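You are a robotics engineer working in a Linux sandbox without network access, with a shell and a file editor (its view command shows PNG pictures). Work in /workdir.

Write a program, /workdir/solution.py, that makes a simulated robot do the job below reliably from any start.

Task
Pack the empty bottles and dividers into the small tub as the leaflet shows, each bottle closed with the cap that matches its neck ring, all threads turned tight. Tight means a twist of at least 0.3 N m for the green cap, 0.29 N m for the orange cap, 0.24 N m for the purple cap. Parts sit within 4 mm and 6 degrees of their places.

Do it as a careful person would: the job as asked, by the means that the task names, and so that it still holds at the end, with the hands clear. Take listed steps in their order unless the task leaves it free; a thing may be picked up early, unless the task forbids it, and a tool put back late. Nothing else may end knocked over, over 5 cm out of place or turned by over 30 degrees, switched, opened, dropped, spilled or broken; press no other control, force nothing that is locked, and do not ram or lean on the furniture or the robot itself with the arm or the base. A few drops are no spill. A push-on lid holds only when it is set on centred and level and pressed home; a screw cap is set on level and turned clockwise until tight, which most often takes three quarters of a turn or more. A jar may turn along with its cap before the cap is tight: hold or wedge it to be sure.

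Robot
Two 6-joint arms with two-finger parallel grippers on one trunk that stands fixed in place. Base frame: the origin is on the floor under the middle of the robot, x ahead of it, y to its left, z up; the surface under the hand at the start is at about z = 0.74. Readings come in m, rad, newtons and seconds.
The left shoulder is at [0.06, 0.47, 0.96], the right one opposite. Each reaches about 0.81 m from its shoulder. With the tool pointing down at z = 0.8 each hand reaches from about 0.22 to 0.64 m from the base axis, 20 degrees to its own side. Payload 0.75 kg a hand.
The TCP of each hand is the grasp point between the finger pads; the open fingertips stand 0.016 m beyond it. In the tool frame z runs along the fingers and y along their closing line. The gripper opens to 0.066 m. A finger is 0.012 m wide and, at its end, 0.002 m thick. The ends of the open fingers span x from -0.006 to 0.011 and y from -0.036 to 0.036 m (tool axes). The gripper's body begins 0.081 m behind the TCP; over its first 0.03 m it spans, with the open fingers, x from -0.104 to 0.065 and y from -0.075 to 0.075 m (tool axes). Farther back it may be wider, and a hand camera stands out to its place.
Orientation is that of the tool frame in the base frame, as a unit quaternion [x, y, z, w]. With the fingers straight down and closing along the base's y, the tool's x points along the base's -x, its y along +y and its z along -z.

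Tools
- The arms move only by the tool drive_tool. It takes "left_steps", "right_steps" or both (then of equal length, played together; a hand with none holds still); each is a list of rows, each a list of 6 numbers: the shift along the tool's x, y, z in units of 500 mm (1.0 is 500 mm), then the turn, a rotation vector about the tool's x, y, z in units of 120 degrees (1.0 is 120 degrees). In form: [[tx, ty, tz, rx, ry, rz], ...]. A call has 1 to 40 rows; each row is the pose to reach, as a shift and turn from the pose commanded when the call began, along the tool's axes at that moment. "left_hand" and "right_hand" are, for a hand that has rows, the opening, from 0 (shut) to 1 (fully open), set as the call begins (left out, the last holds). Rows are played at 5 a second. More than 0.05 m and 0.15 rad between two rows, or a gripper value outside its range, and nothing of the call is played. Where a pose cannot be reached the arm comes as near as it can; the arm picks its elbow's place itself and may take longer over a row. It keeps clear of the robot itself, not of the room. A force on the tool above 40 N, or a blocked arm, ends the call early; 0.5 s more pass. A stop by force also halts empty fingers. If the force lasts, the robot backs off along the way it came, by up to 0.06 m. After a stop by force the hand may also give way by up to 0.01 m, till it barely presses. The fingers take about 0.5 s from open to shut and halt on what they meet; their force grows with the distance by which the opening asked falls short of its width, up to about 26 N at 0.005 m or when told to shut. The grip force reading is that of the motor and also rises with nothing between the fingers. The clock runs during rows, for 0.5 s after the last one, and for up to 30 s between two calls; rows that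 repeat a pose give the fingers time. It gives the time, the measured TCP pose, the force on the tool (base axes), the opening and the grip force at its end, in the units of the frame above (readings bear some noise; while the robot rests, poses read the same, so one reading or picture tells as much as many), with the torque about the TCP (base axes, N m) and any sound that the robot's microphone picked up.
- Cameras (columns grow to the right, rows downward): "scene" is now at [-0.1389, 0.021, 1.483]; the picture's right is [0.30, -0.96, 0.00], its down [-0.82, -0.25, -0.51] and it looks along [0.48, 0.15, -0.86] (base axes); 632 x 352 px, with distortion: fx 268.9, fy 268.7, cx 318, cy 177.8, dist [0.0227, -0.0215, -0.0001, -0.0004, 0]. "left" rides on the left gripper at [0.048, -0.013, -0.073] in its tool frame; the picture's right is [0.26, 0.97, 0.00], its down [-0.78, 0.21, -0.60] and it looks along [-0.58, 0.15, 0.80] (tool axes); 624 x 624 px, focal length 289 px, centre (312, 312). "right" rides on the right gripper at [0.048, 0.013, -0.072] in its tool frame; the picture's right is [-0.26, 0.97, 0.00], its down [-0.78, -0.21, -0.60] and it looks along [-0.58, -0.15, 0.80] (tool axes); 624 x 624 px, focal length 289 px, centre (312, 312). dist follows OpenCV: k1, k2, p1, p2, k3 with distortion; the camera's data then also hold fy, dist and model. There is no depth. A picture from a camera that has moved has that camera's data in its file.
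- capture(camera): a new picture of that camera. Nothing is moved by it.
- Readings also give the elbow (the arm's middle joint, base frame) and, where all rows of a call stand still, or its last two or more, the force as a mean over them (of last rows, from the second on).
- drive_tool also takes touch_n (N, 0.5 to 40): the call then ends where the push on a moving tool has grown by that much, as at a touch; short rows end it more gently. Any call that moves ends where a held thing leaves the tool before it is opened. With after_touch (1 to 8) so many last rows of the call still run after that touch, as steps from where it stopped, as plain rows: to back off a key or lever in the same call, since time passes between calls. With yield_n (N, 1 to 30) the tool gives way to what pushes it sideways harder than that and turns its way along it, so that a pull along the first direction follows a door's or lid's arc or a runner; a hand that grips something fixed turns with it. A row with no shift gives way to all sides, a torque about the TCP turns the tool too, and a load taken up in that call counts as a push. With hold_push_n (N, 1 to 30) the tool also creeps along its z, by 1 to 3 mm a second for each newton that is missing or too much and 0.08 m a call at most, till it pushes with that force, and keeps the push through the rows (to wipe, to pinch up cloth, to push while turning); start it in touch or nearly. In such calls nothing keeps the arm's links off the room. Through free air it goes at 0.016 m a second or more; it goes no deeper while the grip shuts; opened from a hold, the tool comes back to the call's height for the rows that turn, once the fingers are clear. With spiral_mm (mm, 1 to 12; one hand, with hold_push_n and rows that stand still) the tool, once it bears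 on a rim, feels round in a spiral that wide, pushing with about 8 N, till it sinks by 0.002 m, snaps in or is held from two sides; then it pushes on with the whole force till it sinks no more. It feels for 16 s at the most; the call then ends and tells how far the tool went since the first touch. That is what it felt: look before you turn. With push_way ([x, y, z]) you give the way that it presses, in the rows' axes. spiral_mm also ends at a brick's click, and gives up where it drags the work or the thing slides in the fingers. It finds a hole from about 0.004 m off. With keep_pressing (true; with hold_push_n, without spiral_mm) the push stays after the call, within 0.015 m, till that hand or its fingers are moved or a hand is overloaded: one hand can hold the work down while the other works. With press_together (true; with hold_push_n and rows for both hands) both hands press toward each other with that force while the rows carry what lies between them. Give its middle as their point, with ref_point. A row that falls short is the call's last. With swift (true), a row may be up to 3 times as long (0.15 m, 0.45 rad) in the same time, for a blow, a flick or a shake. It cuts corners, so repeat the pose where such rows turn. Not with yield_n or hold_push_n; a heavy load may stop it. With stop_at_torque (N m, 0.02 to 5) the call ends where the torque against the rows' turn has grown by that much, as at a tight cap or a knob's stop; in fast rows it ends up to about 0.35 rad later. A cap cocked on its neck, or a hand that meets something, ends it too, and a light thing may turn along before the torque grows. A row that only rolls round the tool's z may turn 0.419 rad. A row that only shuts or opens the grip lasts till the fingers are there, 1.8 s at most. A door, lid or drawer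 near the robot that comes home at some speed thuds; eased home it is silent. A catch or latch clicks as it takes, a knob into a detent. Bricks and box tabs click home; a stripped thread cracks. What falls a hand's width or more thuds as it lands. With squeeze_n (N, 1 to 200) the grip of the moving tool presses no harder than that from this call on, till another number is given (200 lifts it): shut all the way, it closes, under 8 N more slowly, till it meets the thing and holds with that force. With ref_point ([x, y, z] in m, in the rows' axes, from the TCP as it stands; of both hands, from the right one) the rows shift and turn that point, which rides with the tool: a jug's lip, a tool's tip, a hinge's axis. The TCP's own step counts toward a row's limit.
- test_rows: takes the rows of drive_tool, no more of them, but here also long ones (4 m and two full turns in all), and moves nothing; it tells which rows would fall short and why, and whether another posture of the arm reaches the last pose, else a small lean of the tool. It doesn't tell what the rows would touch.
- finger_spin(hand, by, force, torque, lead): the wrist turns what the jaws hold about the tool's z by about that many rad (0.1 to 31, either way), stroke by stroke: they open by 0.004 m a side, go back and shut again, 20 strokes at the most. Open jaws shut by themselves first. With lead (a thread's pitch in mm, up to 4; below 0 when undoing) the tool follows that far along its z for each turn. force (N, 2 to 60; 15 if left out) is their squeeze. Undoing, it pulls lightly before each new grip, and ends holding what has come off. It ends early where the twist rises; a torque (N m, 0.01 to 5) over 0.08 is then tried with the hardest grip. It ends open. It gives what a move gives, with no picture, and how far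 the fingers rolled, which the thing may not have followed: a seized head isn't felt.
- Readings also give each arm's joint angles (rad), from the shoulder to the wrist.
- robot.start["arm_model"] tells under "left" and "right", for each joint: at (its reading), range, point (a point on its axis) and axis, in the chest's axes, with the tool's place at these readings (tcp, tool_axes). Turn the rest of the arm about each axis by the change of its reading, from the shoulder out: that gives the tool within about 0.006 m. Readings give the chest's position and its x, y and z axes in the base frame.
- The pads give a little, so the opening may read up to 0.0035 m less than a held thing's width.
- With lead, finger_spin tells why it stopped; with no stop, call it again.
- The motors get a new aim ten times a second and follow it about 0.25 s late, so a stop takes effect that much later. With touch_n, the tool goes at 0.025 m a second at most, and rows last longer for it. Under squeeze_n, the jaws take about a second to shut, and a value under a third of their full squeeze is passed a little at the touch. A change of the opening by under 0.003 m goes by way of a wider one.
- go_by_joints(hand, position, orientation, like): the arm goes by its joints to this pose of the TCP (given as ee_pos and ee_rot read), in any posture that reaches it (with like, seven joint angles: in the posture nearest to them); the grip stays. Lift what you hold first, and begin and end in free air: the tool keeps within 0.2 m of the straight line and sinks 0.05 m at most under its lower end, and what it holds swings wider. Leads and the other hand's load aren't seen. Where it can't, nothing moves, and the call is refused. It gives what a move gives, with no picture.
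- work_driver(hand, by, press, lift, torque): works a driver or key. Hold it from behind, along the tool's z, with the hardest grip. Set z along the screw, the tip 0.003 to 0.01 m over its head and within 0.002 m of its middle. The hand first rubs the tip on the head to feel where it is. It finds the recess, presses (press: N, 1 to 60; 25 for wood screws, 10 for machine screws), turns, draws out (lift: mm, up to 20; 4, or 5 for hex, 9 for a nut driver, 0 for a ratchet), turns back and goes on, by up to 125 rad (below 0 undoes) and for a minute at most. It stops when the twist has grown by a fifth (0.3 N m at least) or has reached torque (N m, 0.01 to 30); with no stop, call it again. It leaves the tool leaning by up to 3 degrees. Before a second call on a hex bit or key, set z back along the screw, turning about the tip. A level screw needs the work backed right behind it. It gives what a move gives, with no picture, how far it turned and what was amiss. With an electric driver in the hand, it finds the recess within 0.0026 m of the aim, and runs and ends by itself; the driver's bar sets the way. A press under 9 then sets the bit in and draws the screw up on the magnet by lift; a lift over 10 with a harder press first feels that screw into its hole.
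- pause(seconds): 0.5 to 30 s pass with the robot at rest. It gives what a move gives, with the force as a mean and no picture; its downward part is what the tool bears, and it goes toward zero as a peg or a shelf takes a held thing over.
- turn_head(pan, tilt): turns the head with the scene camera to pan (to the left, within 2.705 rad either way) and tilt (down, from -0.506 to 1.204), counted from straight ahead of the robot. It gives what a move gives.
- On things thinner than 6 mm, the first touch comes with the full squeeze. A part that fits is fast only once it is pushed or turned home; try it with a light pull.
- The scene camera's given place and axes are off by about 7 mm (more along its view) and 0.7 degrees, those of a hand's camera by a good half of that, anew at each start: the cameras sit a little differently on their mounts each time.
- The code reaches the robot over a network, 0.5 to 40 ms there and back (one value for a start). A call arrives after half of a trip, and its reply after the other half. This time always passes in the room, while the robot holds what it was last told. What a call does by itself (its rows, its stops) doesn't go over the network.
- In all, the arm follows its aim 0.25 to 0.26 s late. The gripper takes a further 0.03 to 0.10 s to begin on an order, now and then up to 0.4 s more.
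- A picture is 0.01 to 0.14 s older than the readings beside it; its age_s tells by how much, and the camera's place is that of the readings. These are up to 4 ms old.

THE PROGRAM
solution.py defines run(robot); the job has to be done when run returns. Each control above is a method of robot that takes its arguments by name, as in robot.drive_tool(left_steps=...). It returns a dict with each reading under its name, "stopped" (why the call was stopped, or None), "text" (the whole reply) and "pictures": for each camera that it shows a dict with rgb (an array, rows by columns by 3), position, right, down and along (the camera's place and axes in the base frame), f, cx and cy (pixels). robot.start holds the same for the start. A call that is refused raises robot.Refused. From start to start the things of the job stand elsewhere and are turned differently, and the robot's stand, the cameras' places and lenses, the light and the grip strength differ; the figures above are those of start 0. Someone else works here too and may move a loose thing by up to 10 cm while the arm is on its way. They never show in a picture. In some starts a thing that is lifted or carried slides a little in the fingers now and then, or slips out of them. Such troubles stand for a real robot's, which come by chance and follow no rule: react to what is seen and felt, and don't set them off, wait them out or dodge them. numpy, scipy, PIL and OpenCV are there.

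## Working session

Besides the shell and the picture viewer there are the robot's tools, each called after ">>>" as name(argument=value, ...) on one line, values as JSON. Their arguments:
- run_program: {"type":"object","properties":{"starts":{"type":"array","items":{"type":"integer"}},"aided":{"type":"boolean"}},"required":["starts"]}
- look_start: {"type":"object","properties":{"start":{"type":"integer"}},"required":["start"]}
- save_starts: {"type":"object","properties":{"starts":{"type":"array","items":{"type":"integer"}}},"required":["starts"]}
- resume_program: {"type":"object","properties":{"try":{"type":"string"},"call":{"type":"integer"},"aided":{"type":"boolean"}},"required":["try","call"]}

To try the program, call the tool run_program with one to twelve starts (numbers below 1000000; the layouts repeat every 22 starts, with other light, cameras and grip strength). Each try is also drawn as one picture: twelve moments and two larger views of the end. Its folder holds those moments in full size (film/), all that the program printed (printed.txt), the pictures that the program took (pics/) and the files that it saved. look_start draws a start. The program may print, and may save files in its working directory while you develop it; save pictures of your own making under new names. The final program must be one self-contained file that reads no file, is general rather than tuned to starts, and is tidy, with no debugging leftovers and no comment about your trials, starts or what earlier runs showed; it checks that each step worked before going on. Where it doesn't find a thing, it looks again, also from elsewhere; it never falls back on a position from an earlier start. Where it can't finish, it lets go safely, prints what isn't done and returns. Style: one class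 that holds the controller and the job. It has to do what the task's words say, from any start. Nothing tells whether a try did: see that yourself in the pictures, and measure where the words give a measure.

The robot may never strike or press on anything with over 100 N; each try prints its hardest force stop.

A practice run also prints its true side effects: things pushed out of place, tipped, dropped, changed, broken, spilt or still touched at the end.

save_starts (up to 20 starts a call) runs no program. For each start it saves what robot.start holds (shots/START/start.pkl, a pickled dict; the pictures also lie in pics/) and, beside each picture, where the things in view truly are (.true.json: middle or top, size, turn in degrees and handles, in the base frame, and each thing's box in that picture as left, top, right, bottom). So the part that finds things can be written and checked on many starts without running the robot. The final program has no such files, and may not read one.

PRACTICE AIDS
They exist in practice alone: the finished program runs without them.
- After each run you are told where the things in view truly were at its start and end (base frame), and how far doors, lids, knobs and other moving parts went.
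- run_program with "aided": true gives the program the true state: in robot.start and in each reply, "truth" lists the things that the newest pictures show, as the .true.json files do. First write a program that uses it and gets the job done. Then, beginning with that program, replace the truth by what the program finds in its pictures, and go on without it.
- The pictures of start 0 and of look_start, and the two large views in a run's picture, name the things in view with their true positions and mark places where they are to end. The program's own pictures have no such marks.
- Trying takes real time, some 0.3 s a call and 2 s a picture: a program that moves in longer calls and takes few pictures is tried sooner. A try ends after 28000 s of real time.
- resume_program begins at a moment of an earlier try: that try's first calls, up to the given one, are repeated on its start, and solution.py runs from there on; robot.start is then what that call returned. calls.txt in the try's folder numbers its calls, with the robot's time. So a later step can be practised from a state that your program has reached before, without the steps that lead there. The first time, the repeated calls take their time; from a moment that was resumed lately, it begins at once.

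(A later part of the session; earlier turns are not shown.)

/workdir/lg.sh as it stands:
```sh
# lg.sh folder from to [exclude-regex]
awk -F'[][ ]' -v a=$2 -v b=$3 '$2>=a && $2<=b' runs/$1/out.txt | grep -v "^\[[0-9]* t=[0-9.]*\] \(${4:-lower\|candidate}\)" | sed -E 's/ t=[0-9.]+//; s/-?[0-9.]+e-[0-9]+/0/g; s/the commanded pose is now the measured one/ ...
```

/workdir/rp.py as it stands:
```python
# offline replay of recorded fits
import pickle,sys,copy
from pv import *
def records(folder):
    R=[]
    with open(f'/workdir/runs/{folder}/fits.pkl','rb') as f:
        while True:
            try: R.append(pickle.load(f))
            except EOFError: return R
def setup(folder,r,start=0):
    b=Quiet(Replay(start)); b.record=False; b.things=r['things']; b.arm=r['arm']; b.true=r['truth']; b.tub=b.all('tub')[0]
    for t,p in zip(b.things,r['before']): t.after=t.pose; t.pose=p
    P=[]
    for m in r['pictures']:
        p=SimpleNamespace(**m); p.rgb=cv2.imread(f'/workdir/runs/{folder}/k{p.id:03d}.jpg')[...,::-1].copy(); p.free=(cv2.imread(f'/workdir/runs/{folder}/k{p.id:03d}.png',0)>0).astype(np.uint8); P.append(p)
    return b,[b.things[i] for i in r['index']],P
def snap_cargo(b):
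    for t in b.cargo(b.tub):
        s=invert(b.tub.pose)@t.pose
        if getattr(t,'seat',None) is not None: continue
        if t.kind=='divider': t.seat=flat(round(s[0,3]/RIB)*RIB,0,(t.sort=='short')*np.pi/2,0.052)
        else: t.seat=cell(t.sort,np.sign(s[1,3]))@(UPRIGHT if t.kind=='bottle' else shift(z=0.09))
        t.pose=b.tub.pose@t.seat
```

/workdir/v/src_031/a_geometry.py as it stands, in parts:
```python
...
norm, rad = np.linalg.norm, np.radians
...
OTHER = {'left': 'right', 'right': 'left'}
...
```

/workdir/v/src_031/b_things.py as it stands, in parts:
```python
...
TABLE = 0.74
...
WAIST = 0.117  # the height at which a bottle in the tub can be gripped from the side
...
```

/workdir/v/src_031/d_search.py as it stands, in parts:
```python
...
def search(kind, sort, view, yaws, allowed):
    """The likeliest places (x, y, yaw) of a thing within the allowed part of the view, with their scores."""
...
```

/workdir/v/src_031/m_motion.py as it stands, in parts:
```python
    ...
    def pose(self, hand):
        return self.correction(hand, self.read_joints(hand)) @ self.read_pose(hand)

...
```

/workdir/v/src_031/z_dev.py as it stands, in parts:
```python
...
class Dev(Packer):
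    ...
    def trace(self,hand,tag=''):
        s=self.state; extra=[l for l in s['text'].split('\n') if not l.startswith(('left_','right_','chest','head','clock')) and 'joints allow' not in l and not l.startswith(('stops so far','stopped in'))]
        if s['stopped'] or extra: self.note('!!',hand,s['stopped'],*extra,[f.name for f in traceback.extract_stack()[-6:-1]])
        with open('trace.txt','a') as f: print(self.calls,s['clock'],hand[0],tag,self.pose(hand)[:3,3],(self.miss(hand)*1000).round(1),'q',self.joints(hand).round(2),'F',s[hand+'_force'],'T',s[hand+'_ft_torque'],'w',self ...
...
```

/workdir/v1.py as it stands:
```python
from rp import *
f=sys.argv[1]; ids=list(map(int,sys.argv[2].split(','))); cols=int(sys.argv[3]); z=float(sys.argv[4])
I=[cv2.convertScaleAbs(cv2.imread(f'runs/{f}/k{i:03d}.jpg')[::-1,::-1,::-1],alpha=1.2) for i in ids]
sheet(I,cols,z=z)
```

```bash
cd /workdir && bash lg.sh 031_start49 690 790 | cut -c1-200 | head -70
```

```text
[692] take right cap purple width 0.0298 miss [0.418 -1.337 0.7931 -1.484 -0.001035 -0.6723]
[701] spot bottle purple k129 0.8268 [0.0 1.8 3.7 0.0 -0.0 0.0] | err [-1.828 2.116 0] tilt 0 in tub [67.6 35.9 98.0] true [67.4 32.7 98.0]
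[705] hold bottle purple k129 0.0515 [-0.2 -0.8 -2.7 4.3 1.3 -1.2] 2.279 0.009561 0.8612 | err [-1.828 2.116 -1] tilt 1 in tub [67.6 35.9 98.0] true [66.0 32.3 99.0]
[707] spot bottle purple k130 0.8229 [0 0.4381 -0.8498 0 0 0] | err [-1.516 -1.594 -1] tilt 1 in tub [65.5 31.7 98.0] true [65.5 31.5 99.0]
[707] held cap purple k130 0 0 [0.8235 0.8229] [1.081 0.4511 -1.683 0 0 0] | err [-1.083 -1.711 0.387] tilt 1 in tub [66.3 32.2 234.9] true [66.0 32.3 234.5]
[707] cap hover cap purple k130 [-0.3 -0.9 -42.9 -6.9 9.1 -2.1] [0.4307 0.4511 -2.479] | err [-1.083 -1.711 0.387] tilt 1 in tub [66.3 32.2 234.9] true [66.0 32.3 234.5]
[713] spot bottle purple k131 0.7476 [0 -1.218 -0.7986 0 0 0] | err [-2.3 -1.8 -4.0] tilt 1 in tub [64.1 31.0 98.0] true [65.0 30.6 102.0]
[713] held cap purple k131 0 0 [0.7059 0.6687] [0.4991 0.4967 -0.4613 0 0 0] | err [-1.714 -2.276 0.6524] tilt 0 in tub [65.0 31.2 202.2] true [65.5 31.5 201.5]
[713] cap hover cap purple k131 [-0.5 -0.3 -10.2 -0.9 -0.9 0.6] [0.9298 0.9478 -2.94] | err [-1.714 -2.276 0.6524] tilt 0 in tub [65.0 31.2 202.2] true [65.5 31.5 201.5]
[719] spot bottle purple k132 0.6753 [0 -0.7332 -0.1128 0 0 0] | err [-2.9 -1.0 -4.0] tilt 1 in tub [63.6 31.2 98.0] true [64.5 29.7 102.0]
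[719] held cap purple k132 0 0 [0.7647 0.6687] [-0.2807 -0.2013 -0.1145 0 0 0] | err [-1.09 -2.084 0.8707] tilt 0 in tub [64.2 30.7 203.4] true [64.1 31.1 202.5]
[719] cap hover cap purple k132 [-0.8 -0.1 -11.4 -0.9 -0.9 0.6] [0.6491 0.7465 -3.054] | err [-1.09 -2.084 0.8707] tilt 0 in tub [64.2 30.7 203.4] true [64.1 31.1 202.5]
[725] spot bottle purple k133 0.7054 [0 -0.4891 -0.2279 0 0 0] | err [-3.3 -1.6 -5.0] tilt 0 in tub [63.0 30.9 98.0] true [64.5 29.7 103.0]
[725] held cap purple k133 0 0 [0.7059 0.6532] [0.1879 -0.01578 0.02879 0 0 0] | err [-1.405 -2.496 1.542] tilt 0 in tub [63.7 30.5 202.0] true [64.1 31.1 200.5]
[725] cap hover cap purple k133 [-0.9 -0.3 -10.0 1.1 -0.9 2.6] [0.837 0.7307 -3.025] | err [-1.405 -2.496 1.542] tilt 0 in tub [63.7 30.5 202.0] true [64.1 31.1 200.5]
[731] spot bottle purple k134 0.6532 [0 -0.3844 -0.24 0 0 0] | err [-2.6 -2.1 -4.0] tilt 0 in tub [62.4 30.6 98.0] true [63.6 30.2 102.0]
[731] held cap purple k134 0 0 [0.8235 0.7013] [-0.1094 0.255 -0.07897 0 0 0] | err [-1.252 -3.161 1.537] tilt 0 in tub [62.7 30.4 205.0] true [63.3 31.6 203.5]
[731] cap hover cap purple k134 [-0.2 -0.3 -13.0 3.1 5.1 0.6] [0.7276 0.9857 -3.104] | err [-1.252 -3.161 1.537] tilt 0 in tub [62.7 30.4 205.0] true [63.3 31.6 203.5]
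[732] cap down cap purple k134 [-1.2 -0.1 -11.5 1.1 5.1 0.6] yaws -134.0 -55.0 wrist -139 | err [-1.3 -3.3 1.0] tilt 0 in tub [63.4 29.7 203.5] true [64.1 31.1 202.5]
[734] spot bottle purple k135 0.7437 [0 0.5984 -0.8993 0 0 0] | err [-1.617 -3.047 -3] tilt 1 in tub [62.8 29.3 98.0] true [63.6 30.2 101.0]
[734] held cap purple k135 0 0 [0.8235 0.6879] [0.2143 -0.1004 -0.02014 0 0 0] | err [-0.5785 -2.646 1.146] tilt 0 in tub [63.0 29.6 203.6] true [62.8 30.7 202.5]
[734] cap hover cap purple k135 [0.9 -0.4 -11.6 1.1 1.1 -1.4] [0.9419 0.8853 -3.125] | err [-0.5785 -2.646 1.146] tilt 0 in tub [63.0 29.6 203.6] true [62.8 30.7 202.5]
[740] spot bottle purple k136 0.6879 [0 0.1543 0.4098 0 0 0] | err [-2.6 -2.6 -4.0] tilt 0 in tub [63.0 29.7 98.0] true [64.5 29.7 102.0]
[740] held cap purple k136 0 0 [0.7647 0.6687] [0.08783 -0.3262 -0.06427 0 0 0] | err [-1.305 -2.295 1.405] tilt 0 in tub [63.8 28.4 203.9] true [64.0 28.9 202.5]
[740] cap hover cap purple k136 [-0.3 0.7 -11.9 -0.9 1.1 2.6] [1.03 0.5591 -3.189] | err [-1.305 -2.295 1.405] tilt 0 in tub [63.8 28.4 203.9] true [64.0 28.9 202.5]
[744] spot bottle purple k137 0.6286 [0 -0.932 -0.06943 0 0 0] | err [-2.3 -3.0 -4.0] tilt 0 in tub [62.2 29.7 98.0] true [63.6 30.2 102.0]
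[744] held cap purple k137 0 0 [0.8235 0.6687] [-0.3182 0.351 0.3347 0 0 0] | err [-1.119 -2.74 1.368] tilt 0 in tub [63.4 29.3 203.9] true [63.6 30.2 202.5]
[744] cap hover cap purple k137 [-0.4 -0.4 -11.9 -0.9 1.1 -1.4] [0.7115 0.9101 -2.854] | err [-1.119 -2.74 1.368] tilt 0 in tub [63.4 29.3 203.9] true [63.6 30.2 202.5]
[745] cap down cap purple k137 [-0.6 -0.6 -6.5 7.1 -8.9 -1.4] yaws -134.0 -55.0 wrist -140 | err [-1.002 -2.616 0.9888] tilt 0 in tub [63.5 29.3 198.5] true [63.6 30.2 197.5]
[747] spot bottle purple k138 0.6286 [0 -0.5403 1.12 0 0 0] | err [-4.3 -2.3 -5.0] tilt 1 in tub [61.7 30.8 98.0] true [64.5 29.7 103.0]
[747] held cap purple k138 0 0 [0.8333 0.5143] [2.96 0.8314 -2.603 0 0 0] | err [1.7 -3.8 3.2] tilt 1 in tub [65.3 26.9 205.7] true [63.6 30.2 202.5]
[747] cap hover cap purple k138 [-5.4 0.9 -13.7 -0.9 1.1 2.5] [3.7 1.7 -5.5] | err [1.7 -3.8 3.2] tilt 1 in tub [65.3 26.9 205.7] true [63.6 30.2 202.5]
[753] spot bottle purple k139 0 [0.0 -4.5 2.0 0.0 -0.0 0.0] | err [-9.1 -0.8 -6.0] tilt 4 in tub [57.8 33.7 98.0] true [63.1 35.6 104.0]
[755] spot bottle purple k140 0 [0 0 0 0 0 0] | err [-4.2 -1.1 -6.0] tilt 4 in tub [61.9 30.9 98.0] true [63.1 35.6 104.0]
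[757] spot bottle purple k141 0 [0 0 0 0 0 0] | err [-4.2 -1.1 -6.0] tilt 4 in tub [61.9 30.9 98.0] true [63.1 35.6 104.0]
[759] spot bottle purple k142 0 [0.0 -4.0 1.8 0.0 -0.0 0.0] | err [-8.6 -0.8 -6.0] tilt 4 in tub [58.3 33.4 98.0] true [63.1 35.6 104.0]
[761] spot bottle purple k143 0 [0.0 -4.1 1.7 0.0 -0.0 0.0] | err [-8.6 -1.0 -6.0] tilt 4 in tub [58.2 33.3 98.0] true [63.1 35.6 104.0]
[765] Traceback (most recent call last):
[773] cpu 66.17
```

```bash
cd /workdir && grep '!!' runs/031_start55/out.txt | cut -c1-260 | tail -8; bash lg.sh 031_start55 880 975 | cut -c1-200 | head -70
```

```text
[589 t=1024.0] !! right stopped in row 6 (right hand): the torque grew by the amount asked; the commanded pose is now the measured one [close_bottles close_bottle screw roll play]
[726 t=1232.0] !! right stopped in row 7 (right hand): the torque grew by the amount asked; the commanded pose is now the measured one [close_bottles close_bottle screw roll play]
[785 t=1322.6] !! right stopped in row 7 (right hand): the torque grew by the amount asked; the commanded pose is now the measured one [close_bottles close_bottle screw roll play]
[877 t=1495.5] !! right stopped in row 6 (right hand): the torque grew by the amount asked; the commanded pose is now the measured one [close_bottles close_bottle screw roll play]
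[909 t=1547.6] !! left None heard: thud [travel <genexpr> swing follow play]
[910 t=1552.4] !! right None heard: thud, thud [travel <genexpr> swing follow play]
[881] tighten 0.27 0.27 -0.22 0.0504 yaws 97.0 -56.0 wrist -1
[883] tighten 0.45 0.41 -0.34 0.0504 yaws 97.0 -56.0 wrist -0
[885] tighten 0.45 0.46 -0.38 0.0504 yaws 96.0 -56.0 wrist 1
[887] closed cap green k166 0.405 | err [2.1 -4.9 -4.5] tilt 1 in tub [-65.2 -32.6 188.0] true [-63.3 -33.2 192.5]
[889] checkpoint cap1green call 889 cpu 73.6 wall 19:44:38
[889] aside cap orange [0.3086 0.3627 0] [0.289 -0.05 1.571] 9.516
[895] spot cap orange k167 0.8889 [0.8629 1.246 0 0 0 0] | err [6.5 -2.0 0.0] tilt 0
[900] take left cap orange width 0.0302 miss [-0.5 -1.4 -1.2 -3.2 0.8 -4.3]
[903] held cap orange k168 0 0 [0.8235] [-1.545 0.5526 0.1974 0 0 0] | err [-1.179 -0.862 -0.9103] tilt 0
[908] spot cap orange k169 0.07407 [-0.7588 -0.8199 0 0 0 0] | err [-9.2 0.2 -70.0] tilt 1
[908] find again cap orange table
[909] !! left None heard: thud [travel <genexpr> swing follow play]
[910] !! right None heard: thud, thud [travel <genexpr> swing follow play]
[915] spot cap orange k172 0 [-11.1 -2.5 0.0 0.0 0.0 0.0] | err [-96.5 160.9 -181.0] tilt 0
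[969] Traceback (most recent call last):
[969] cpu 76.64
```

```bash
cd /workdir && awk '$1>=899 && $1<=910' runs/031_start55/trace.txt | cut -c1-220; awk '$1>=702 && $1<=765' runs/031_start49/trace.txt | grep ' l ' | cut -c1-200; python3 v1.py 031_start55 168,169 2 1.2; tail -32 runs/031_start49/out.txt | cut -c1-160 | head -30
```

```text
899 1526.4 l  [0.3095 0.3652 0.7606] [ 0.  -1.2 -1.1 -3.3 -1.2 -2.3] q [ 0.4   0.29  2.41 -0.    0.45  0.4 ] F [-6.8, 3.4, -3.2] T [-0.1, -0.21, 0.09] w 0.0462
900 1528.0 l  [0.31   0.3653 0.7607] [-0.5 -1.4 -1.2 -3.2  0.8 -4.3] q [ 0.4   0.29  2.41 -0.01  0.45  0.41] F [-0.1, 1.2, -0.1] T [0.05, 0.26, 0.03] w 0.0302
901 1530.3 l  [0.311 0.366 0.851] [-1.  -0.7 -0.3  0.6  3.2 -5.8] q [ 0.4  -0.01  2.36 -0.01  0.79  0.41] F [-0.9, 2.0, -2.4] T [-0.04, -0.11, 0.01] w 0.03
902 1533.9 l  [ 0.2914 -0.0499  0.8329] [-2.4 -0.1 -3.4  1.2 -0.4 -1.7] q [1.15 0.92 0.85 0.   1.37 2.72] F [-0.3, 1.5, -0.3] T [0.25, 0.22, -0.02] w 0.0294
904 1536.8 l  [ 0.2893 -0.0505  0.7748] [ 0.2 -0.6 -1.9 -3.1  1.6 -2.5] q [ 1.16  1.    0.9  -0.    1.24  2.73] F [-8.1, 16.3, -0.2] T [-0.25, -0.21, -0.02] w 0.0294
905 1538.3 l  [ 0.2896 -0.052   0.7637] [-0.   1.  -2.3  5.5  1.5 -1.9] q [1.16 1.02 0.89 0.   1.22 2.73] F [-2.5, 3.1, -1.1] T [-0.24, -0.25, -0.01] w 0.0294
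906 1539.9 l  [ 0.2895 -0.0521  0.7639] [ 0.   1.1 -2.5  5.4  1.6 -2. ] q [1.16 1.02 0.89 0.   1.22 2.73] F [0.0, -0.9, -1.5] T [-0.11, -0.16, 0.01] w 0.0465
907 1541.9 l  [ 0.29   -0.0524  0.8293] [-0.6  0.5 -0.4  3.8  2.2 -0.7] q [ 1.16  0.93  0.86 -0.    1.35  2.73] F [-3.4, 7.4, -2.7] T [-0.18, -0.21, -0.01] w 0.0465
909 1547.6 l  [0.2715 0.4995 1.0406] [-1.5  0.5 -0.6 -4.3  0.9  0.4] q [-0.11 -0.55  2.15 -0.03  1.45  0.24] F [4.1, -1.5, 2.0] T [0.03, -0.13, 0.01] w 0.0465
910 1552.4 r  [ 0.1927 -0.0349  0.9391] [ 1.1  1.  -0.2 -0.6  0.6  1. ] q [ 1.35  0.35  1.51 -0.18  1.25  1.4 ] F [-2.0, -12.4, -3.4] T [0.26, 0.02, 0.04] w 0.0658
702 1226.0 l  [ 0.4341 -0.0833  0.8672] [-0.4 -1.9 -0.5 -0.1  0.9 -6.9] q [0.93 0.83 1.53 2.89 0.59 0.18] F [-3.2, 7.8, -0.3] T [-0.2, -0.13, -0.1] w 0.0617
703 1227.3 l  [ 0.4335 -0.086   0.8669] [ 0.1  0.7 -0.2 -0.7  2.5  3.5] q [0.93 0.83 1.51 2.87 0.58 0.19] F [0.6, -1.0, -1.0] T [0.05, 0.0, 0.0] w 0.0617
704 1229.3 l  [ 0.4527 -0.1181  0.8599] [-0.7 -1.7 -1.4 -2.4  1.8 -3.2] q [0.95 0.94 1.3  2.85 0.48 0.23] F [-5.2, 11.0, 0.4] T [-0.27, -0.15, -0.11] w 0.0617
705 1230.8 l  [ 0.4521 -0.119   0.8612] [-0.2 -0.8 -2.7  4.3  1.3 -1.2] q [0.95 0.94 1.29 2.85 0.48 0.23] F [-1.9, 5.7, 0.3] T [-0.23, -0.14, -0.16] w 0.0515
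706 1232.6 l  [ 0.4517 -0.1196  0.8611] [ 0.5 -0.5 -0.4  1.1 -2.1 -0.1] q [0.95 0.94 1.29 2.84 0.48 0.24] F [-5.0, 9.9, 0.0] T [-0.22, -0.1, -0.11] w 0.0515
764 1295.2 l  [ 0.4513 -0.1225  0.8652] [ 0.9  2.4 -4.5  3.9  4.1  5.2] q [0.95 0.94 1.28 2.83 0.47 0.24] F [-0.2, -1.6, -0.9] T [0.26, 0.11, 0.13] w 0.0621
765 1297.6 l  [ 0.4224 -0.0699  0.887 ] [ 0.7  1.2  0.5  2.8 -0.  -5. ] q [0.93 0.74 1.63 2.88 0.61 0.18] F [2.5, -5.0, -2.8] T [0.07, 0.01, 0.0] w 0.0621
[740 t=1270.5] cap hover cap purple k136 [-0.3 0.7 -11.9 -0.9 1.1 2.6] [1.03 0.5591 -3.189] | err [-1.305 -2.295 1.405] tilt 0 in tub [63.8 28.4 203.9] true [64
[744 t=1274.7] spot bottle purple k137 0.6286 [0 -0.932 -0.06943 7.648e-15 -5.373e-30 3.749e-31] | err [-2.3 -3.0 -4.0] tilt 0 in tub [62.2 29.7 98.0] true [63.
[744 t=1274.7] held cap purple k137 0 0 [0.8235 0.6687] [-0.3182 0.351 0.3347 3.824e-17 -5.582e-16 -1.142e-17] | err [-1.119 -2.74 1.368] tilt 0 in tub [63.4 29
[744 t=1274.7] cap hover cap purple k137 [-0.4 -0.4 -11.9 -0.9 1.1 -1.4] [0.7115 0.9101 -2.854] | err [-1.119 -2.74 1.368] tilt 0 in tub [63.4 29.3 203.9] true 
[745 t=1276.5] lower 0.002 [-0.6 -0.6 -6.5 7.1 -8.9 -1.4]
[745 t=1276.5] cap down cap purple k137 [-0.6 -0.6 -6.5 7.1 -8.9 -1.4] cap/bottle yaw -134.0 -55.0 wrist -140 | err [-1.002 -2.616 0.9888] tilt 0 in tub [63.5 2
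[747 t=1277.8] spot bottle purple k138 0.6286 [0 -0.5403 1.12 7.648e-15 -5.373e-30 3.749e-31] | err [-4.3 -2.3 -5.0] tilt 1 in tub [61.7 30.8 98.0] true [64.5 2
[747 t=1277.8] held cap purple k138 0 0 [0.8333 0.5143] [2.96 0.8314 -2.603 6.427e-17 -3.996e-16 -1.389e-17] | err [1.7 -3.8 3.2] tilt 1 in tub [65.3 26.9 205.7
[747 t=1277.8] cap hover cap purple k138 [-5.4 0.9 -13.7 -0.9 1.1 2.5] [3.7 1.7 -5.5] | err [1.7 -3.8 3.2] tilt 1 in tub [65.3 26.9 205.7] true [63.6 30.2 202.5
[753 t=1284.8] spot bottle purple k139 0 [0.0 -4.5 2.0 0.0 -0.0 0.0] | err [-9.1 -0.8 -6.0] tilt 4 in tub [57.8 33.7 98.0] true [63.1 35.6 104.0]
[755 t=1286.4] spot bottle purple k140 0 [0 5.551e-14 0 7.648e-15 -5.373e-30 3.749e-31] | err [-4.2 -1.1 -6.0] tilt 4 in tub [61.9 30.9 98.0] true [63.1 35.6 10
[757 t=1287.8] spot bottle purple k141 0 [0 5.551e-14 0 7.648e-15 -5.373e-30 3.749e-31] | err [-4.2 -1.1 -6.0] tilt 4 in tub [61.9 30.9 98.0] true [63.1 35.6 10
[759 t=1289.3] spot bottle purple k142 0 [0.0 -4.0 1.8 0.0 -0.0 0.0] | err [-8.6 -0.8 -6.0] tilt 4 in tub [58.3 33.4 98.0] true [63.1 35.6 104.0]
[761 t=1290.7] spot bottle purple k143 0 [0.0 -4.1 1.7 0.0 -0.0 0.0] | err [-8.6 -1.0 -6.0] tilt 4 in tub [58.2 33.3 98.0] true [63.1 35.6 104.0]
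[765 t=1297.6] Traceback (most recent call last):
  File "solution.py", line 2066, in run
    self.do_job()
    ~~~~~~~~~~~^^
  File "solution.py", line 2038, in do_job
    self.close_bottles()
    ~~~~~~~~~~~~~~~~~~^^
  File "solution.py", line 1961, in close_bottles
    self.close_bottle(colour)
    ~~~~~~~~~~~~~~~~~^^^^^^^^
  File "solution.py", line 1953, in close_bottle
    self.lay_back(plan)
    ~~~~~~~~~~~~~^^^^^^
  File "solution.py", line 1415, in lay_back
    raise RuntimeError('there is no room to lay the %s %s down' % (plan.thing.sort, plan.thing.kind))
RuntimeError: there is no room to lay the purple cap down
```

View /workdir/v/a.png

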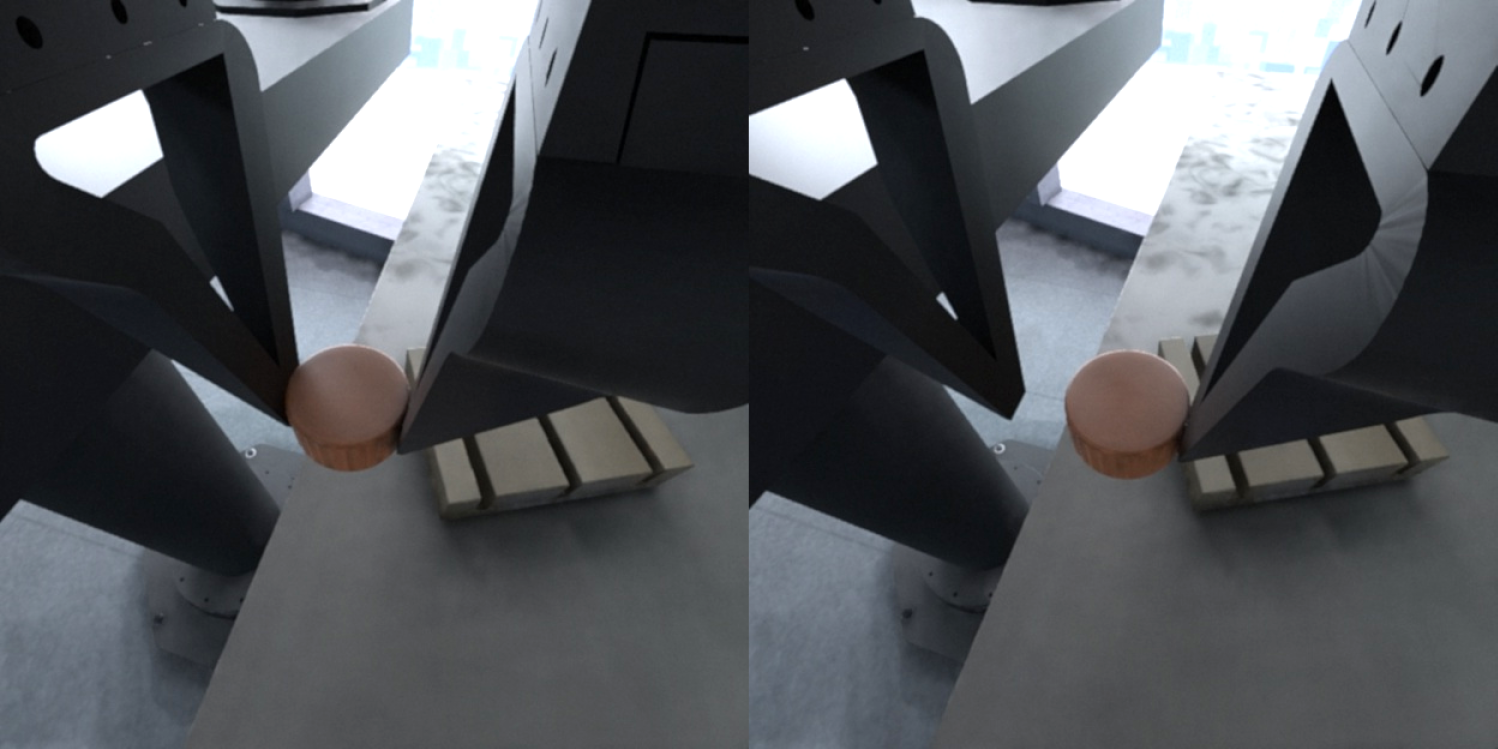

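```bash
cd /workdir && grep -n "shifted\|inspect" runs/030_start30/out.txt | sed -E 's/-?[0-9.]+e-[0-9]+/0/g' | cut -c1-200 | head -14; cat > cw.py <<'EOF'
import glob,re,sys,numpy as np
# widths while a cap is held: list of (min width in the hold) for each hold that ends by opening
out=[]
for f in sorted(glob.glob('runs/0%s/trace.txt'%sys.argv[1])):
    run={'l':[], 'r':[]}
    for l in open(f):
        t=l.split(); h=t[2]; w=float(t[-1]); z=float(re.search(r'\[([^\]]*)\]',l).group(1).split()[2])
        if 0.025<w<0.033: run[h].append((int(t[0]),w,z))
        else:
            if len(run[h])>=3: out.append((f.split('/')[1],h,run[h][0][0],run[h][-1][0],run[h][0][1],run[h][-1][1],run[h][-1][2]))
            run[h]=[]
T=[o for o in out if o[6]<0.8]; B=[o for o in out if o[6]>=0.8]
for n,A in(('table',T),('bottle',B)):
    w=np.array([o[5] for o in A]); print(n,len(A),np.percentile(w,[0,1,5,25,50,75,95,100]))
    for o in sorted(A,key=lambda o:o[5])[:14]: print('  ',o)
EOF
python3 cw.py '[23][0189]_*'
```

```text
432:[1015 t=1721.0] inspect cap green k168 0.9495 [2.27 2.546 0] | err [1.57 2.984 -1.366] tilt 0 in tub [-62.9 -30.1 187.1] true [-65.0 -29.4 188.5]
433:[1015 t=1721.0] inspect cap orange k168 0.9293 [-3.3 2.9 0.0] | err [2.055 3.087 -1.444] tilt 0 in tub [-3.3 -29.7 187.1] true [-5.0 -29.4 188.5]
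434:[1015 t=1721.0] inspect cap purple k168 0.9255 [0.2794 -0.4983 0] | err [3.4 2.9 -1.7] tilt 0 in tub [65.5 32.1 186.8] true [65.7 32.2 188.5]
435:[1015 t=1721.0] inspect cap green k168 0.9444 [-0.4797 0.0616 0] | err [2.0 3.6 -1.7] tilt 0 in tub [-65.7 32.7 186.8] true [-67.0 34.1 188.5]
436:[1015 t=1721.0] inspect cap orange k168 0.9192 [2.2 -3.2 -0.0] | err [2.264 3.031 -1.333] tilt 0 in tub [2.2 29.4 187.2] true [1.4 29.7 188.5]
437:[1015 t=1721.0] inspect cap purple k168 0.825 [2.547 1.738 0] | err [2.527 2.239 -1.677] tilt 0 in tub [67.7 -30.9 186.8] true [66.9 -31.8 188.5]
439:[1024 t=1735.2] shifted cap green k169 [-0.1519 -0.005504 0.1697 -0.3593 1.72 -2.508] | err [0.9618 2.316 -1.366] tilt 0 in tub [-64.0 -31.0 187.1] true [-66.2 -31.3 188.5]
441:[1036 t=1752.2] shifted cap orange k170 [-0.03664 0.07667 0.03745 -0.3629 -0.4617 0.3558] | err [4.1 -0.2 -1.4] tilt 0 in tub [-3.8 -30.8 187.1] true [-2.1 -32.4 188.5]
443:[1049 t=1770.4] shifted cap orange k171 [-0.4 0.2 -0.4 0.4 4.3 -2.2] | err [2.0 6.4 -2.3] tilt 0 in tub [1.7 28.6 187.2] true [-1.0 31.7 189.5]
450:[1082 t=1835.4] inspect cap green k179 0.9091 [1.052 0.2186 0] | err [4.5 5.0 -1.3] tilt 0 in tub [-64.1 -32.4 187.2] true [-66.3 -33.0 188.5]
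451:[1082 t=1835.4] inspect cap orange k179 0.734 [-7.9 -9.7 -0.0] | err [19.7 12.9 -0.5] tilt 1 in tub [-7.9 -42.3 188.0] true [-0.6 -30.9 188.5]
452:[1082 t=1835.4] inspect cap purple k179 0.5222 [4.5 3.1 0.0] | err [18.5 15.2 -1.8] tilt 8 in tub [69.7 35.7 187.7] true [77.6 45.8 189.5]
453:[1082 t=1835.4] inspect cap green k179 0.954 [-0.3344 1.098 0] | err [2.5 6.2 -1.0] tilt 0 in tub [-65.5 33.7 187.5] true [-67.5 33.2 188.5]
454:[1082 t=1835.4] inspect cap orange k179 0.0303 [-4.5 -3.0 -0.0] | err [-19.2 -47.7 -0.3] tilt 1 in tub [-4.5 29.6 188.2] true [-0.6 -30.9 188.5]
table 123 [0.0294  0.0294  0.0294  0.02975 0.03    0.03    0.0302  0.0304 ]
   ('030_start21', 'r', 895, 900, 0.0294, 0.0294, 0.7598)
   ('030_start21', 'l', 911, 950, 0.0294, 0.0294, 0.7602)
   ('030_start29', 'l', 510, 534, 0.0297, 0.0294, 0.7622)
   ('030_start31', 'r', 89, 95, 0.0299, 0.0294, 0.7593)
   ('030_start37', 'l', 94, 99, 0.0294, 0.0294, 0.7635)
   ('031_start55', 'l', 826, 832, 0.03, 0.0294, 0.7648)
   ('031_start55', 'l', 900, 905, 0.0302, 0.0294, 0.7637)
   ('031_start61', 'l', 780, 785, 0.0294, 0.0294, 0.7609)
   ('031_start19', 'l', 96, 101, 0.0297, 0.0295, 0.7609)
   ('031_start19', 'l', 109, 114, 0.0295, 0.0295, 0.7611)
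   ('031_start48', 'l', 107, 112, 0.0295, 0.0295, 0.7601)
   ('030_start37', 'r', 677, 682, 0.0299, 0.0296, 0.7599)
   ('031_start35', 'l', 92, 98, 0.0298, 0.0296, 0.7609)
   ('031_start35', 'r', 957, 963, 0.0298, 0.0296, 0.7603)
bottle 353 [0.0293 0.0294 0.0294 0.0297 0.0299 0.03   0.0302 0.0304]
   ('031_start48', 'l', 571, 593, 0.0293, 0.0293, 0.9415)
   ('031_start48', 'l', 720, 743, 0.0293, 0.0293, 0.9442)
   ('031_start48', 'l', 840, 854, 0.0293, 0.0293, 0.9421)
   ('030_start18', 'r', 651, 686, 0.0294, 0.0294, 0.9421)
   ('030_start21', 'l', 1107, 1112, 0.0294, 0.0294, 0.9399)
   ('030_start28', 'l', 560, 576, 0.0294, 0.0294, 0.9417)
   ('030_start29', 'l', 998, 1010, 0.0294, 0.0294, 0.941)
   ('030_start30', 'l', 820, 834, 0.0294, 0.0294, 0.9417)
   ('030_start30', 'l', 988, 996, 0.0294, 0.0294, 0.9417)
   ('030_start30', 'l', 1043, 1049, 0.0294, 0.0294, 0.9398)
   ('030_start30', 'l', 1092, 1098, 0.0294, 0.0294, 0.9394)
   ('030_start31', 'r', 557, 571, 0.0294, 0.0294, 0.9405)
   ('030_start31', 'r', 689, 721, 0.0294, 0.0294, 0.943)
   ('030_start31', 'r', 768, 795, 0.0297, 0.0294, 0.9434)
```

```bash
cd /workdir && cat > lf.py <<'EOF'
import glob,re,sys,numpy as np
# per hold: lift of the bottle (truth) at each capper look, results of the pecks
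for f in sorted(glob.glob('runs/%s/out.txt'%sys.argv[1])):
    rows=[];cur=None
    for l in open(f):
        t=l.split()
        if len(t)<4 or not l.startswith('['): continue
        if t[2]=='hold': cur=dict(c=t[4][:3],z=[],d=[]); rows.append(cur)
        elif cur is None: continue
        elif t[2:4]==['spot','bottle'] and 'err' in l and cur.get('end') is None: cur['z'].append(-float(re.search(r'err \[([^\]]*)\]',l).group(1).split()[2]))
        elif t[2:4]==['cap','down']: cur['d'].append(float(re.search(r'k\d+ \[([^\]]*)\]',l).group(1).split()[2]))
        elif t[2] in('stroke','take'): cur['end']=1
    print(f.split('/')[1][9:],' | '.join('%s z%s %s'%(r['c'],'%.0f'%max(r['z'],default=-9),','.join('%.0f'%d for d in r['d'])) for r in rows))
EOF
python3 lf.py '03[01]*'
```

```text
18 gre z2 -2 | ora z1 -2 | pur z1 -1 | gre z3 -2 | ora z1 -1 | pur z1 -2
19 
20 gre z3 -2 | ora z2 -7,-8,-8,-2 | pur z1 -1 | gre z3 -3 | ora z1 -1 | pur z1 -1
21 gre z0 0 | ora z0 -0 | pur z0 1 | gre z1 1 | ora z-0 -8,-1 | pur z2  | pur z1 0
22 gre z2 -2 | ora z1 -0 | pur z1 -1 | gre z3 -2 | ora z-0 0 | pur z2 -9,-2
28 gre z1 -1 | ora z1 0 | pur z0 2
29 gre z0  | gre z0  | gre z-0 2 | ora z1 -0 | pur z0 2 | gre z-0 0 | ora z1 -1 | pur z2 0
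30 gre z2 -0 | ora z1 -1 | pur z0 -1 | gre z1 -1 | ora z-0 -0 | pur z1 -1
31 gre z1 -2 | ora z2 -2 | pur z1 -2 | gre z1 -9,-2 | ora z1 -2 | pur z1 -1
34 gre z0 -0 | ora z2 -1 | pur z1 -1 | gre z2 -1 | ora z1  | ora z1 0 | pur z2 -2
35 gre z3 -3 | ora z0 -0 | pur z1 -5,-6,0
37 gre z-0 0 | ora z1 -1 | pur z-0 1 | gre z1 -5,-6,1 | ora z1 -7,-7,-1 | pur z1 1
19 gre z1 1 | ora z2 -6,-7,-7,0 | pur z2 -6,-7,0 | gre z3 -0 | ora z2 -6,-6,-6,1 | pur z1 1
35 gre z2 -3 | ora z0 -7,-8,-0 | pur z1 -6,-6,0 | gre z-0 1 | ora z1 -1 | pur z1 0
45 gre z0 -1 | ora z0 -1 | pur z1 -2 | gre z-0 -0 | ora z-0 -0 | pur z2 -8,-2
46 gre z1 -1 | ora z1 -2 | pur z1 -2 | gre z2 -2 | ora z1 -1 | pur z1 -1
47 
48 gre z1 -1 | ora z1 -0 | pur z0 1 | gre z2 -2 | ora z2 -2 | pur z-0 0
49 gre z3 -1 | ora z1 -3 | pur z6 -12,-6
54 gre z0 -2 | ora z3 -3 | pur z0 -1 | gre z1 -2 | ora z2 -3 | pur z2 -3
55 gre z1 -2 | ora z2 -9 | ora z0 -2 | pur z0 -2 | gre z1 -2
58 gre z1 -0 | ora z2 -1 | pur z0 0 | gre z1 -1 | ora z-0 -8,-7 | ora z2  | ora z3 -2 | pur z2 -3
60 gre z0 -0 | ora z2 -0 | pur z1 -0 | gre z1 -0 | ora z1 0 | pur z2 -2
61 gre z1 -3 | ora z1 -1 | pur z0 -1 | gre z-0 -1 | ora z-0 -0 | pur z1 -2
```

```bash
cd /workdir && cat > lf2.py <<'EOF'
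from rp import *
import re
A=[]
for d in sorted(glob.glob('runs/031*')):
    f=d.split('/')[1]; H=[]
    for l in open(d+'/out.txt'):
        t=l.split()
        if len(t)>3 and t[2]=='hold': H.append((int(t[0][1:]),float(l.split('|')[0].split()[-1])))
    for r in records(f):
        t=r['things'][r['index'][0]]
        if t.kind!='bottle' or t.place!='tub' or len(r['pictures'])!=1: continue
        h=r['pictures'][0]['hand']; o=OTHER[h]; z=r['tool'][o][2,3]
        if not r['arm'][h].held or r['arm'][h].held.kind!='cap' or z>0.88: continue
        c,z0=max([x for x in H if x[0]<r['call']])
        T=min([u for u in r['truth'] if u['name'].endswith('bottle')],key=lambda u:norm(np.array(u['centre'][:2])-t.pose[:2,3]))
        A.append((r['call']-c,(z-z0)*1000,(T['centre'][2]-0.838)*1000,(z0-TABLE-WAIST)*1000))
A=np.array(A); print(len(A),np.polyfit(A[:,1],A[:,2],1),np.std(A[:,2]-A[:,1]),np.mean(A[:,2]-A[:,1]))
for lo,hi in((-9,-1),(-1,0),(0,1),(1,2),(2,3),(3,9)):
    m=(A[:,1]>=lo)&(A[:,1]<hi); print(lo,hi,m.sum(),A[m].mean(0).round(2),A[m,2].std().round(2))
print(np.corrcoef(A[A[:,0]>3].T).round(2))
EOF
python3 lf2.py
```

```text
268 [1.0438 0.4248] 0.5139534878903479 0.447962142894626
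-9 -1 3 [ 5.   -1.36  0.    4.27] 0.0
-1 0 114 [ 7.65 -0.35  0.15  3.29] 0.36
0 1 66 [11.06  0.5   0.8   2.69] 0.5
1 2 62 [23.21  1.42  1.65  2.48] 0.51
2 3 14 [25.71  2.33  3.    2.6 ] 0.65
3 9 9 [41.67  3.68  5.33  4.2 ] 0.82
[[ 1.    0.6   0.57 -0.05]
 [ 0.6   1.    0.9  -0.18]
 [ 0.57  0.9   1.    0.06]
 [-0.05 -0.18  0.06  1.  ]]
```

```bash
cd /workdir && awk '/hold bottle orange/{n++} n>=2' runs/031_start58/out.txt | grep -v "lower\|cap hover" | sed -E 's/ t=[0-9.]+//; s/-?[0-9.]+e-[0-9]+/0/g; s/ 0 0 0\]/]/; s/in tub.*true/true/' | cut -c1-150 | head -48; echo; awk '/hold bottle orange/{n++} n>=1' runs/031_start55/out.txt | grep -v "lower\|cap hover" | sed -E 's/ t=[0-9.]+//; s/-?[0-9.]+e-[0-9]+/0/g; s/ 0 0 0\]/]/; s/in tub.*true/true/' | cut -c1-150 | head -20
```

```text
[850] hold bottle orange k147 0.0503 [0.1 -0.2 -2.1 -3.2 3.4 -1.0] 1.101 0.009561 0.8606 | err [6.4 2.1 0.0] tilt 0 true [-3.0 -28.2 98.0]
[852] spot bottle orange k148 0.7696 [0.0 1.7 -4.1 0.0 -0.0 -0.0] | err [6.6 3.7 0.0] tilt 0 true [-3.0 -28.2 98.0]
[852] held cap orange k148 0 0 [0.8125 0.7779] [0.1956 0.1956 -1.213] | err [7.4 4.4 -0.6] tilt 1 true [-0.1 -32.2 230.5]
[855] spot bottle orange k149 0.6813 [0 -0.04342 0.07049] | err [6.8 3.5 0.0] tilt 0 true [-3.0 -28.2 98.0]
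[855] held cap orange k149 0 0 [0.8125 0.6879] [0.2574 -0.3194 -0.6363] | err [7.3 4.6 -0.4] tilt 0 true [-2.4 -29.0 205.5]
[860] spot bottle orange k150 0.6399 [0 0.06326 0.02439] | err [6.6 3.5 0.0] tilt 0 true [-3.0 -28.2 98.0]
[860] held cap orange k150 0 0 [0.8125 0.6167] [0.09134 0.5012 -0.1551] | err [7.2 4.0 0.1] tilt 1 true [-3.2 -29.6 204.5]
[861] cap down cap orange k150 [0.3 0.9 -7.5 -7.3 -7.0 -2.2] cap/bottle yaw -94.0 99.0 wrist -149 | err [7.2 3.6 -0.0] tilt 1 true [-3.2 -29.6 199.5]
[863] spot bottle orange k151 0.6399 [0 -0.00318 -0.0266] | err [6.6 3.5 0.0] tilt 0 true [-3.0 -28.2 98.0]
[863] held cap orange k151 0 0 [0.8125 0.6167] [-0.3594 -0.2315 0.6341] | err [7.1 4.2 -0.9] tilt 0 true [-2.4 -29.0 202.5]
[869] spot bottle orange k152 0.6687 [0 0.2597 0.07548] | err [6.3 3.4 0.0] tilt 0 true [-3.0 -28.2 98.0]
[869] held cap orange k152 0 0 [0.8235 0.6687] [0.08353 -0.1376 0.042] | err [7.1 4.2 -0.8] tilt 0 true [-2.4 -29.0 204.5]
[871] spot bottle orange k153 0.6687 [0 -0.1279 0.03281] | err [6.6 3.4 0.0] tilt 0 true [-3.0 -28.2 98.0]
[871] held cap orange k153 0 0 [0.8125 0.6687] [-0.1678 -0.2 0.2579] | err [6.9 4.4 -1.1] tilt 0 true [-1.9 -29.8 204.5]
[872] cap down cap orange k153 [0.3 -0.1 -6.6 -6.1 -8.3 2.3] cap/bottle yaw -95.0 99.0 wrist -149 | err [7.4 4.7 -0.9] tilt 1 true [-2.7 -30.4 199.5]
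[874] spot bottle orange k154 0.6687 [0 -0.2456 -0.5405] | err [6.9 4.0 0.0] tilt 0 true [-3.0 -28.2 98.0]
[874] held cap orange k154 0 0 [0.8125 0.5071] [3.081 -0.8251 -2.495] | err [8.9 2.3 1.1] tilt 0 true [-1.3 -30.6 203.5]
[880] spot bottle orange k155 0.4 [0 0.4611 -0.07066] | err [6.3 3.7 0.0] tilt 0 true [-3.0 -28.2 98.0]
[882] spot bottle orange k156 0 [0 0.1137 -0.2353] | err [6.7 3.8 0.0] tilt 0 true [-3.0 -28.2 98.0]
[884] spot bottle orange k157 0 [0 0.1532 -0.2202] | err [6.7 3.8 0.0] tilt 0 true [-3.0 -28.2 98.0]
[886] spot bottle orange k158 0 [0 0.2021 -0.1986] | err [6.6 3.8 0.0] tilt 0 true [-3.0 -28.2 98.0]
[888] spot bottle orange k159 0 [0 0.01046 -0.2795] | err [6.8 3.9 0.0] tilt 0 true [-3.0 -28.2 98.0]
[899] held cap orange k160 0 0 [0.8125] [-3.129 1.397 2.515] | err [5.5 4.5 -2.7] tilt 0
[904] spot cap orange k161 0.8889 [-0.05821 -0.7388 0] | err [4.7 3.9 0.0] tilt 0
[906] spot cap orange k162 0.8889 [-0.174 -0.1871 0] | err [4.9 3.8 0.0] tilt 0
[909] take left cap orange width 0.03 miss [-0.1484 0.6389 -1.199 -1.205 -0.249 2.223]
[916] spot bottle orange k163 0.7712 [0 1.134 0.3282] | err [6.6 3.4 0.0] tilt 0 true [-0.5 -29.2 98.0]
[919] hold bottle orange k163 0.0503 [-0.3 0.5 -0.6 -3.6 -1.3 2.5] 1.176 0.008666 0.8591 | err [6.6 3.4 0.0] tilt 0 true [-0.5 -29.2 98.0]
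[921] spot bottle orange k164 0.8063 [0.0 2.5 -4.0 0.0 -0.0 -0.0] | err [6.8 3.7 0.0] tilt 0 true [-0.5 -29.2 98.0]
[921] held cap orange k164 0 0 [0.8235 0.8] [0.3342 0.2312 0.4398] | err [7.4 4.2 -0.3] tilt 0 true [-0.7 -30.6 227.5]
[927] spot bottle orange k165 0.6493 [0 -0.004077 -0.45] | err [6.8 4.1 -1.0] tilt 0 true [-0.5 -29.2 99.0]
[927] held cap orange k165 0 0 [0.625 0.5781] [2.109 -0.9515 -1.071] | err [8.5 1.8 1.0] tilt 0 true [0.1 -30.0 204.5]
[932] spot bottle orange k166 0.5071 [0 0.02012 -0.1768] | err [6.7 4.2 -1.0] tilt 0 true [-0.5 -29.2 99.0]
[934] spot bottle orange k167 0.5 [0 0.5364 -0.1127] | err [6.1 3.2 -1.0] tilt 0 true [-1.1 -28.4 99.0]
[936] spot bottle orange k168 0.4 [0 0.4651 -0.5951] | err [6.3 3.7 -1.0] tilt 0 true [-1.1 -28.4 99.0]
[938] spot bottle orange k169 0.4 [0 0.4105 -0.6757] | err [6.3 3.7 -2.0] tilt 0 true [-1.1 -28.4 100.0]
[949] held cap orange k170 0 0 [0.8333] [-2.803 0.9668 2.774] | err [5.1 4.7 -3.2] tilt 0
[954] spot cap orange k171 0.8889 [-0.3973 0.5134 0] | err [4.5 3.6 0.0] tilt 0
[957] spot tub small k172 0.8675 [-3.2 0.0 0.0 0.0 0.0 -14.1] | err [7.3 4.8 0.0] tilt 0 yaw 0.4829
[960] steered tub small k172 [0.01009 0.007093 0.1171] [-0.2179 1.795 -2.373 1.861 2.326 1.833] | err [7.3 3.8 0.0] tilt 0 yaw 0.4829
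[963] spot tub small k173 0.8037 [-4.9 -10.5 0.0 0.0 0.0 -112.0] | err [7.9 4.2 0.0] tilt 0 yaw 0.7791
[963] station [0.4029 0.1802 -0.6322] [0.415 0.185 2.635] 3.668 0.126
[965] spot tub small k174 0.8481 [-0.2465 0.00443 0 0 0 -1.206] | err [7.7 4.3 0.0] tilt 0 yaw 0.71
[968] steered tub small k174 [0.01207 0.004835 0.126] [0.07756 0.2935 -0.8383 0.1359 -0.819 0.8034] | err [7.7 4.3 0.0] tilt 0 yaw 0.71
[971] spot tub small k175 0.7133 [-7.8 -11.1 0.0 0.0 0.0 -131.8] | err [7.6 5.2 0.0] tilt 0 yaw 1.378
[971] station [0.4026 0.1792 -0.6392] [0.415 0.185 2.635] 3.953 0.133
[973] spot tub small k176 0.8472 [0.1 -0.3 0.0 0.0 0.0 -13.1] | err [7.5 4.9 0.0] tilt 0 yaw 0.6303
[976] steered tub small k176 [0.01242 0.005773 0.133] [0.8 1.2 -0.9 1.3 -1.9 5.0] | err [7.5 4.9 0.0] tilt 0 yaw 0.6303

[628] hold bottle orange k135 0.0521 [2.5 0.1 -0.9 0.1 2.4 6.6] 2.165 0.009349 0.8593 | err [-1.188 0.19 0] tilt 0 true [0.8 31.4 98.0]
[630] spot bottle orange k136 0.8167 [0 2.408 -2.713] | err [-0.8 -6.3 -0.0] tilt 0 true [2.2 31.9 98.0]
[630] held cap orange k136 0 0 [0.8235 0.825] [-3.022 -0.2957 -0.1661] | err [-0.2 -5.9 0.9] tilt 0 true [-0.3 36.2 229.5]
[636] spot bottle orange k137 0.7076 [0 0.2427 -0.5217] | err [-0.5 -5.9 -2.0] tilt 0 true [1.7 31.0 100.0]
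[636] held cap orange k137 0 0 [0.8235 0.6286] [0.4274 0.2512 -0.5091] | err [-0.2 -6.4 1.8] tilt 0 true [3.1 31.5 203.5]
[642] spot bottle orange k138 0.6286 [0 0.03669 0.3702] | err [-1.6 -5.6 -2.0] tilt 0 true [2.7 30.6 100.0]
[642] held cap orange k138 0 0 [0.8235 0.7013] [0.1101 -0.3585 0.3702] | err [0.0 -5.4 0.7] tilt 0 true [0.8 31.4 203.5]
[643] cap down cap orange k138 [0.3 -0.7 -9.3 5.9 -3.6 0.7] cap/bottle yaw 143.0 -71.0 wrist -136 | err [0.2 -6.0 0.8] tilt 1 true [1.2 32.3 200.5]
[645] spot bottle orange k139 0.7013 [0 0.7615 -0.3858] | err [-0.7 -6.0 -0.0] tilt 0 true [2.7 30.6 98.0]
[645] held cap orange k139 0 0 [0.8235 0.7013] [-0.04572 0.09945 0.1353] | err [0.0 -5.4 1.1] tilt 1 true [0.8 31.4 201.5]
[651] spot bottle orange k140 0.7013 [0 0.09439 0.001452] | err [-0.6 -6.0 -1.0] tilt 0 true [2.7 30.6 99.0]
[651] held cap orange k140 0 0 [0.7647 0.6879] [0.4319 -0.2402 0.1404] | err [-0.3 -5.6 1.5] tilt 0 true [2.7 30.6 202.5]
[657] spot bottle orange k141 0.6699 [0 -0.2344 -0.1774] | err [-0.8 -6.2 -1.0] tilt 0 true [2.7 30.6 99.0]
[657] held cap orange k141 0 0 [0.7647 0.6286] [0.09475 0.4217 -1.168] | err [0.5 -6.0 2.1] tilt 0 true [3.6 30.2 203.5]
[663] spot bottle orange k142 0.6286 [0 0.07677 0.5012] | err [-0.8 -5.9 -1.0] tilt 0 true [2.7 30.6 99.0]
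[663] held cap orange k142 0 0 [0.8235 0.6286] [0.04606 -0.361 0.2084] | err [0.7 -5.8 1.8] tilt 0 true [1.3 30.1 201.5]
[669] spot bottle orange k143 0.6286 [0 -0.1599 -0.2512] | err [-0.9 -6.2 -2.0] tilt 0 true [2.7 30.6 100.0]
[669] held cap orange k143 0 0 [0.7647 0.5143] [1.974 0.8988 -1.368] | err [2.9 -6.6 3.4] tilt 0 true [2.7 30.6 201.5]
[675] spot bottle orange k144 0 [0 -1.421 0.08225] | err [-1.3 -5.2 -2.0] tilt 0 true [1.3 30.1 100.0]
[684] held cap orange k145 0 0 [0.8235] [-2.214 0.185 1.333] | err [-3.7 -5.0 0.2] tilt 0
```

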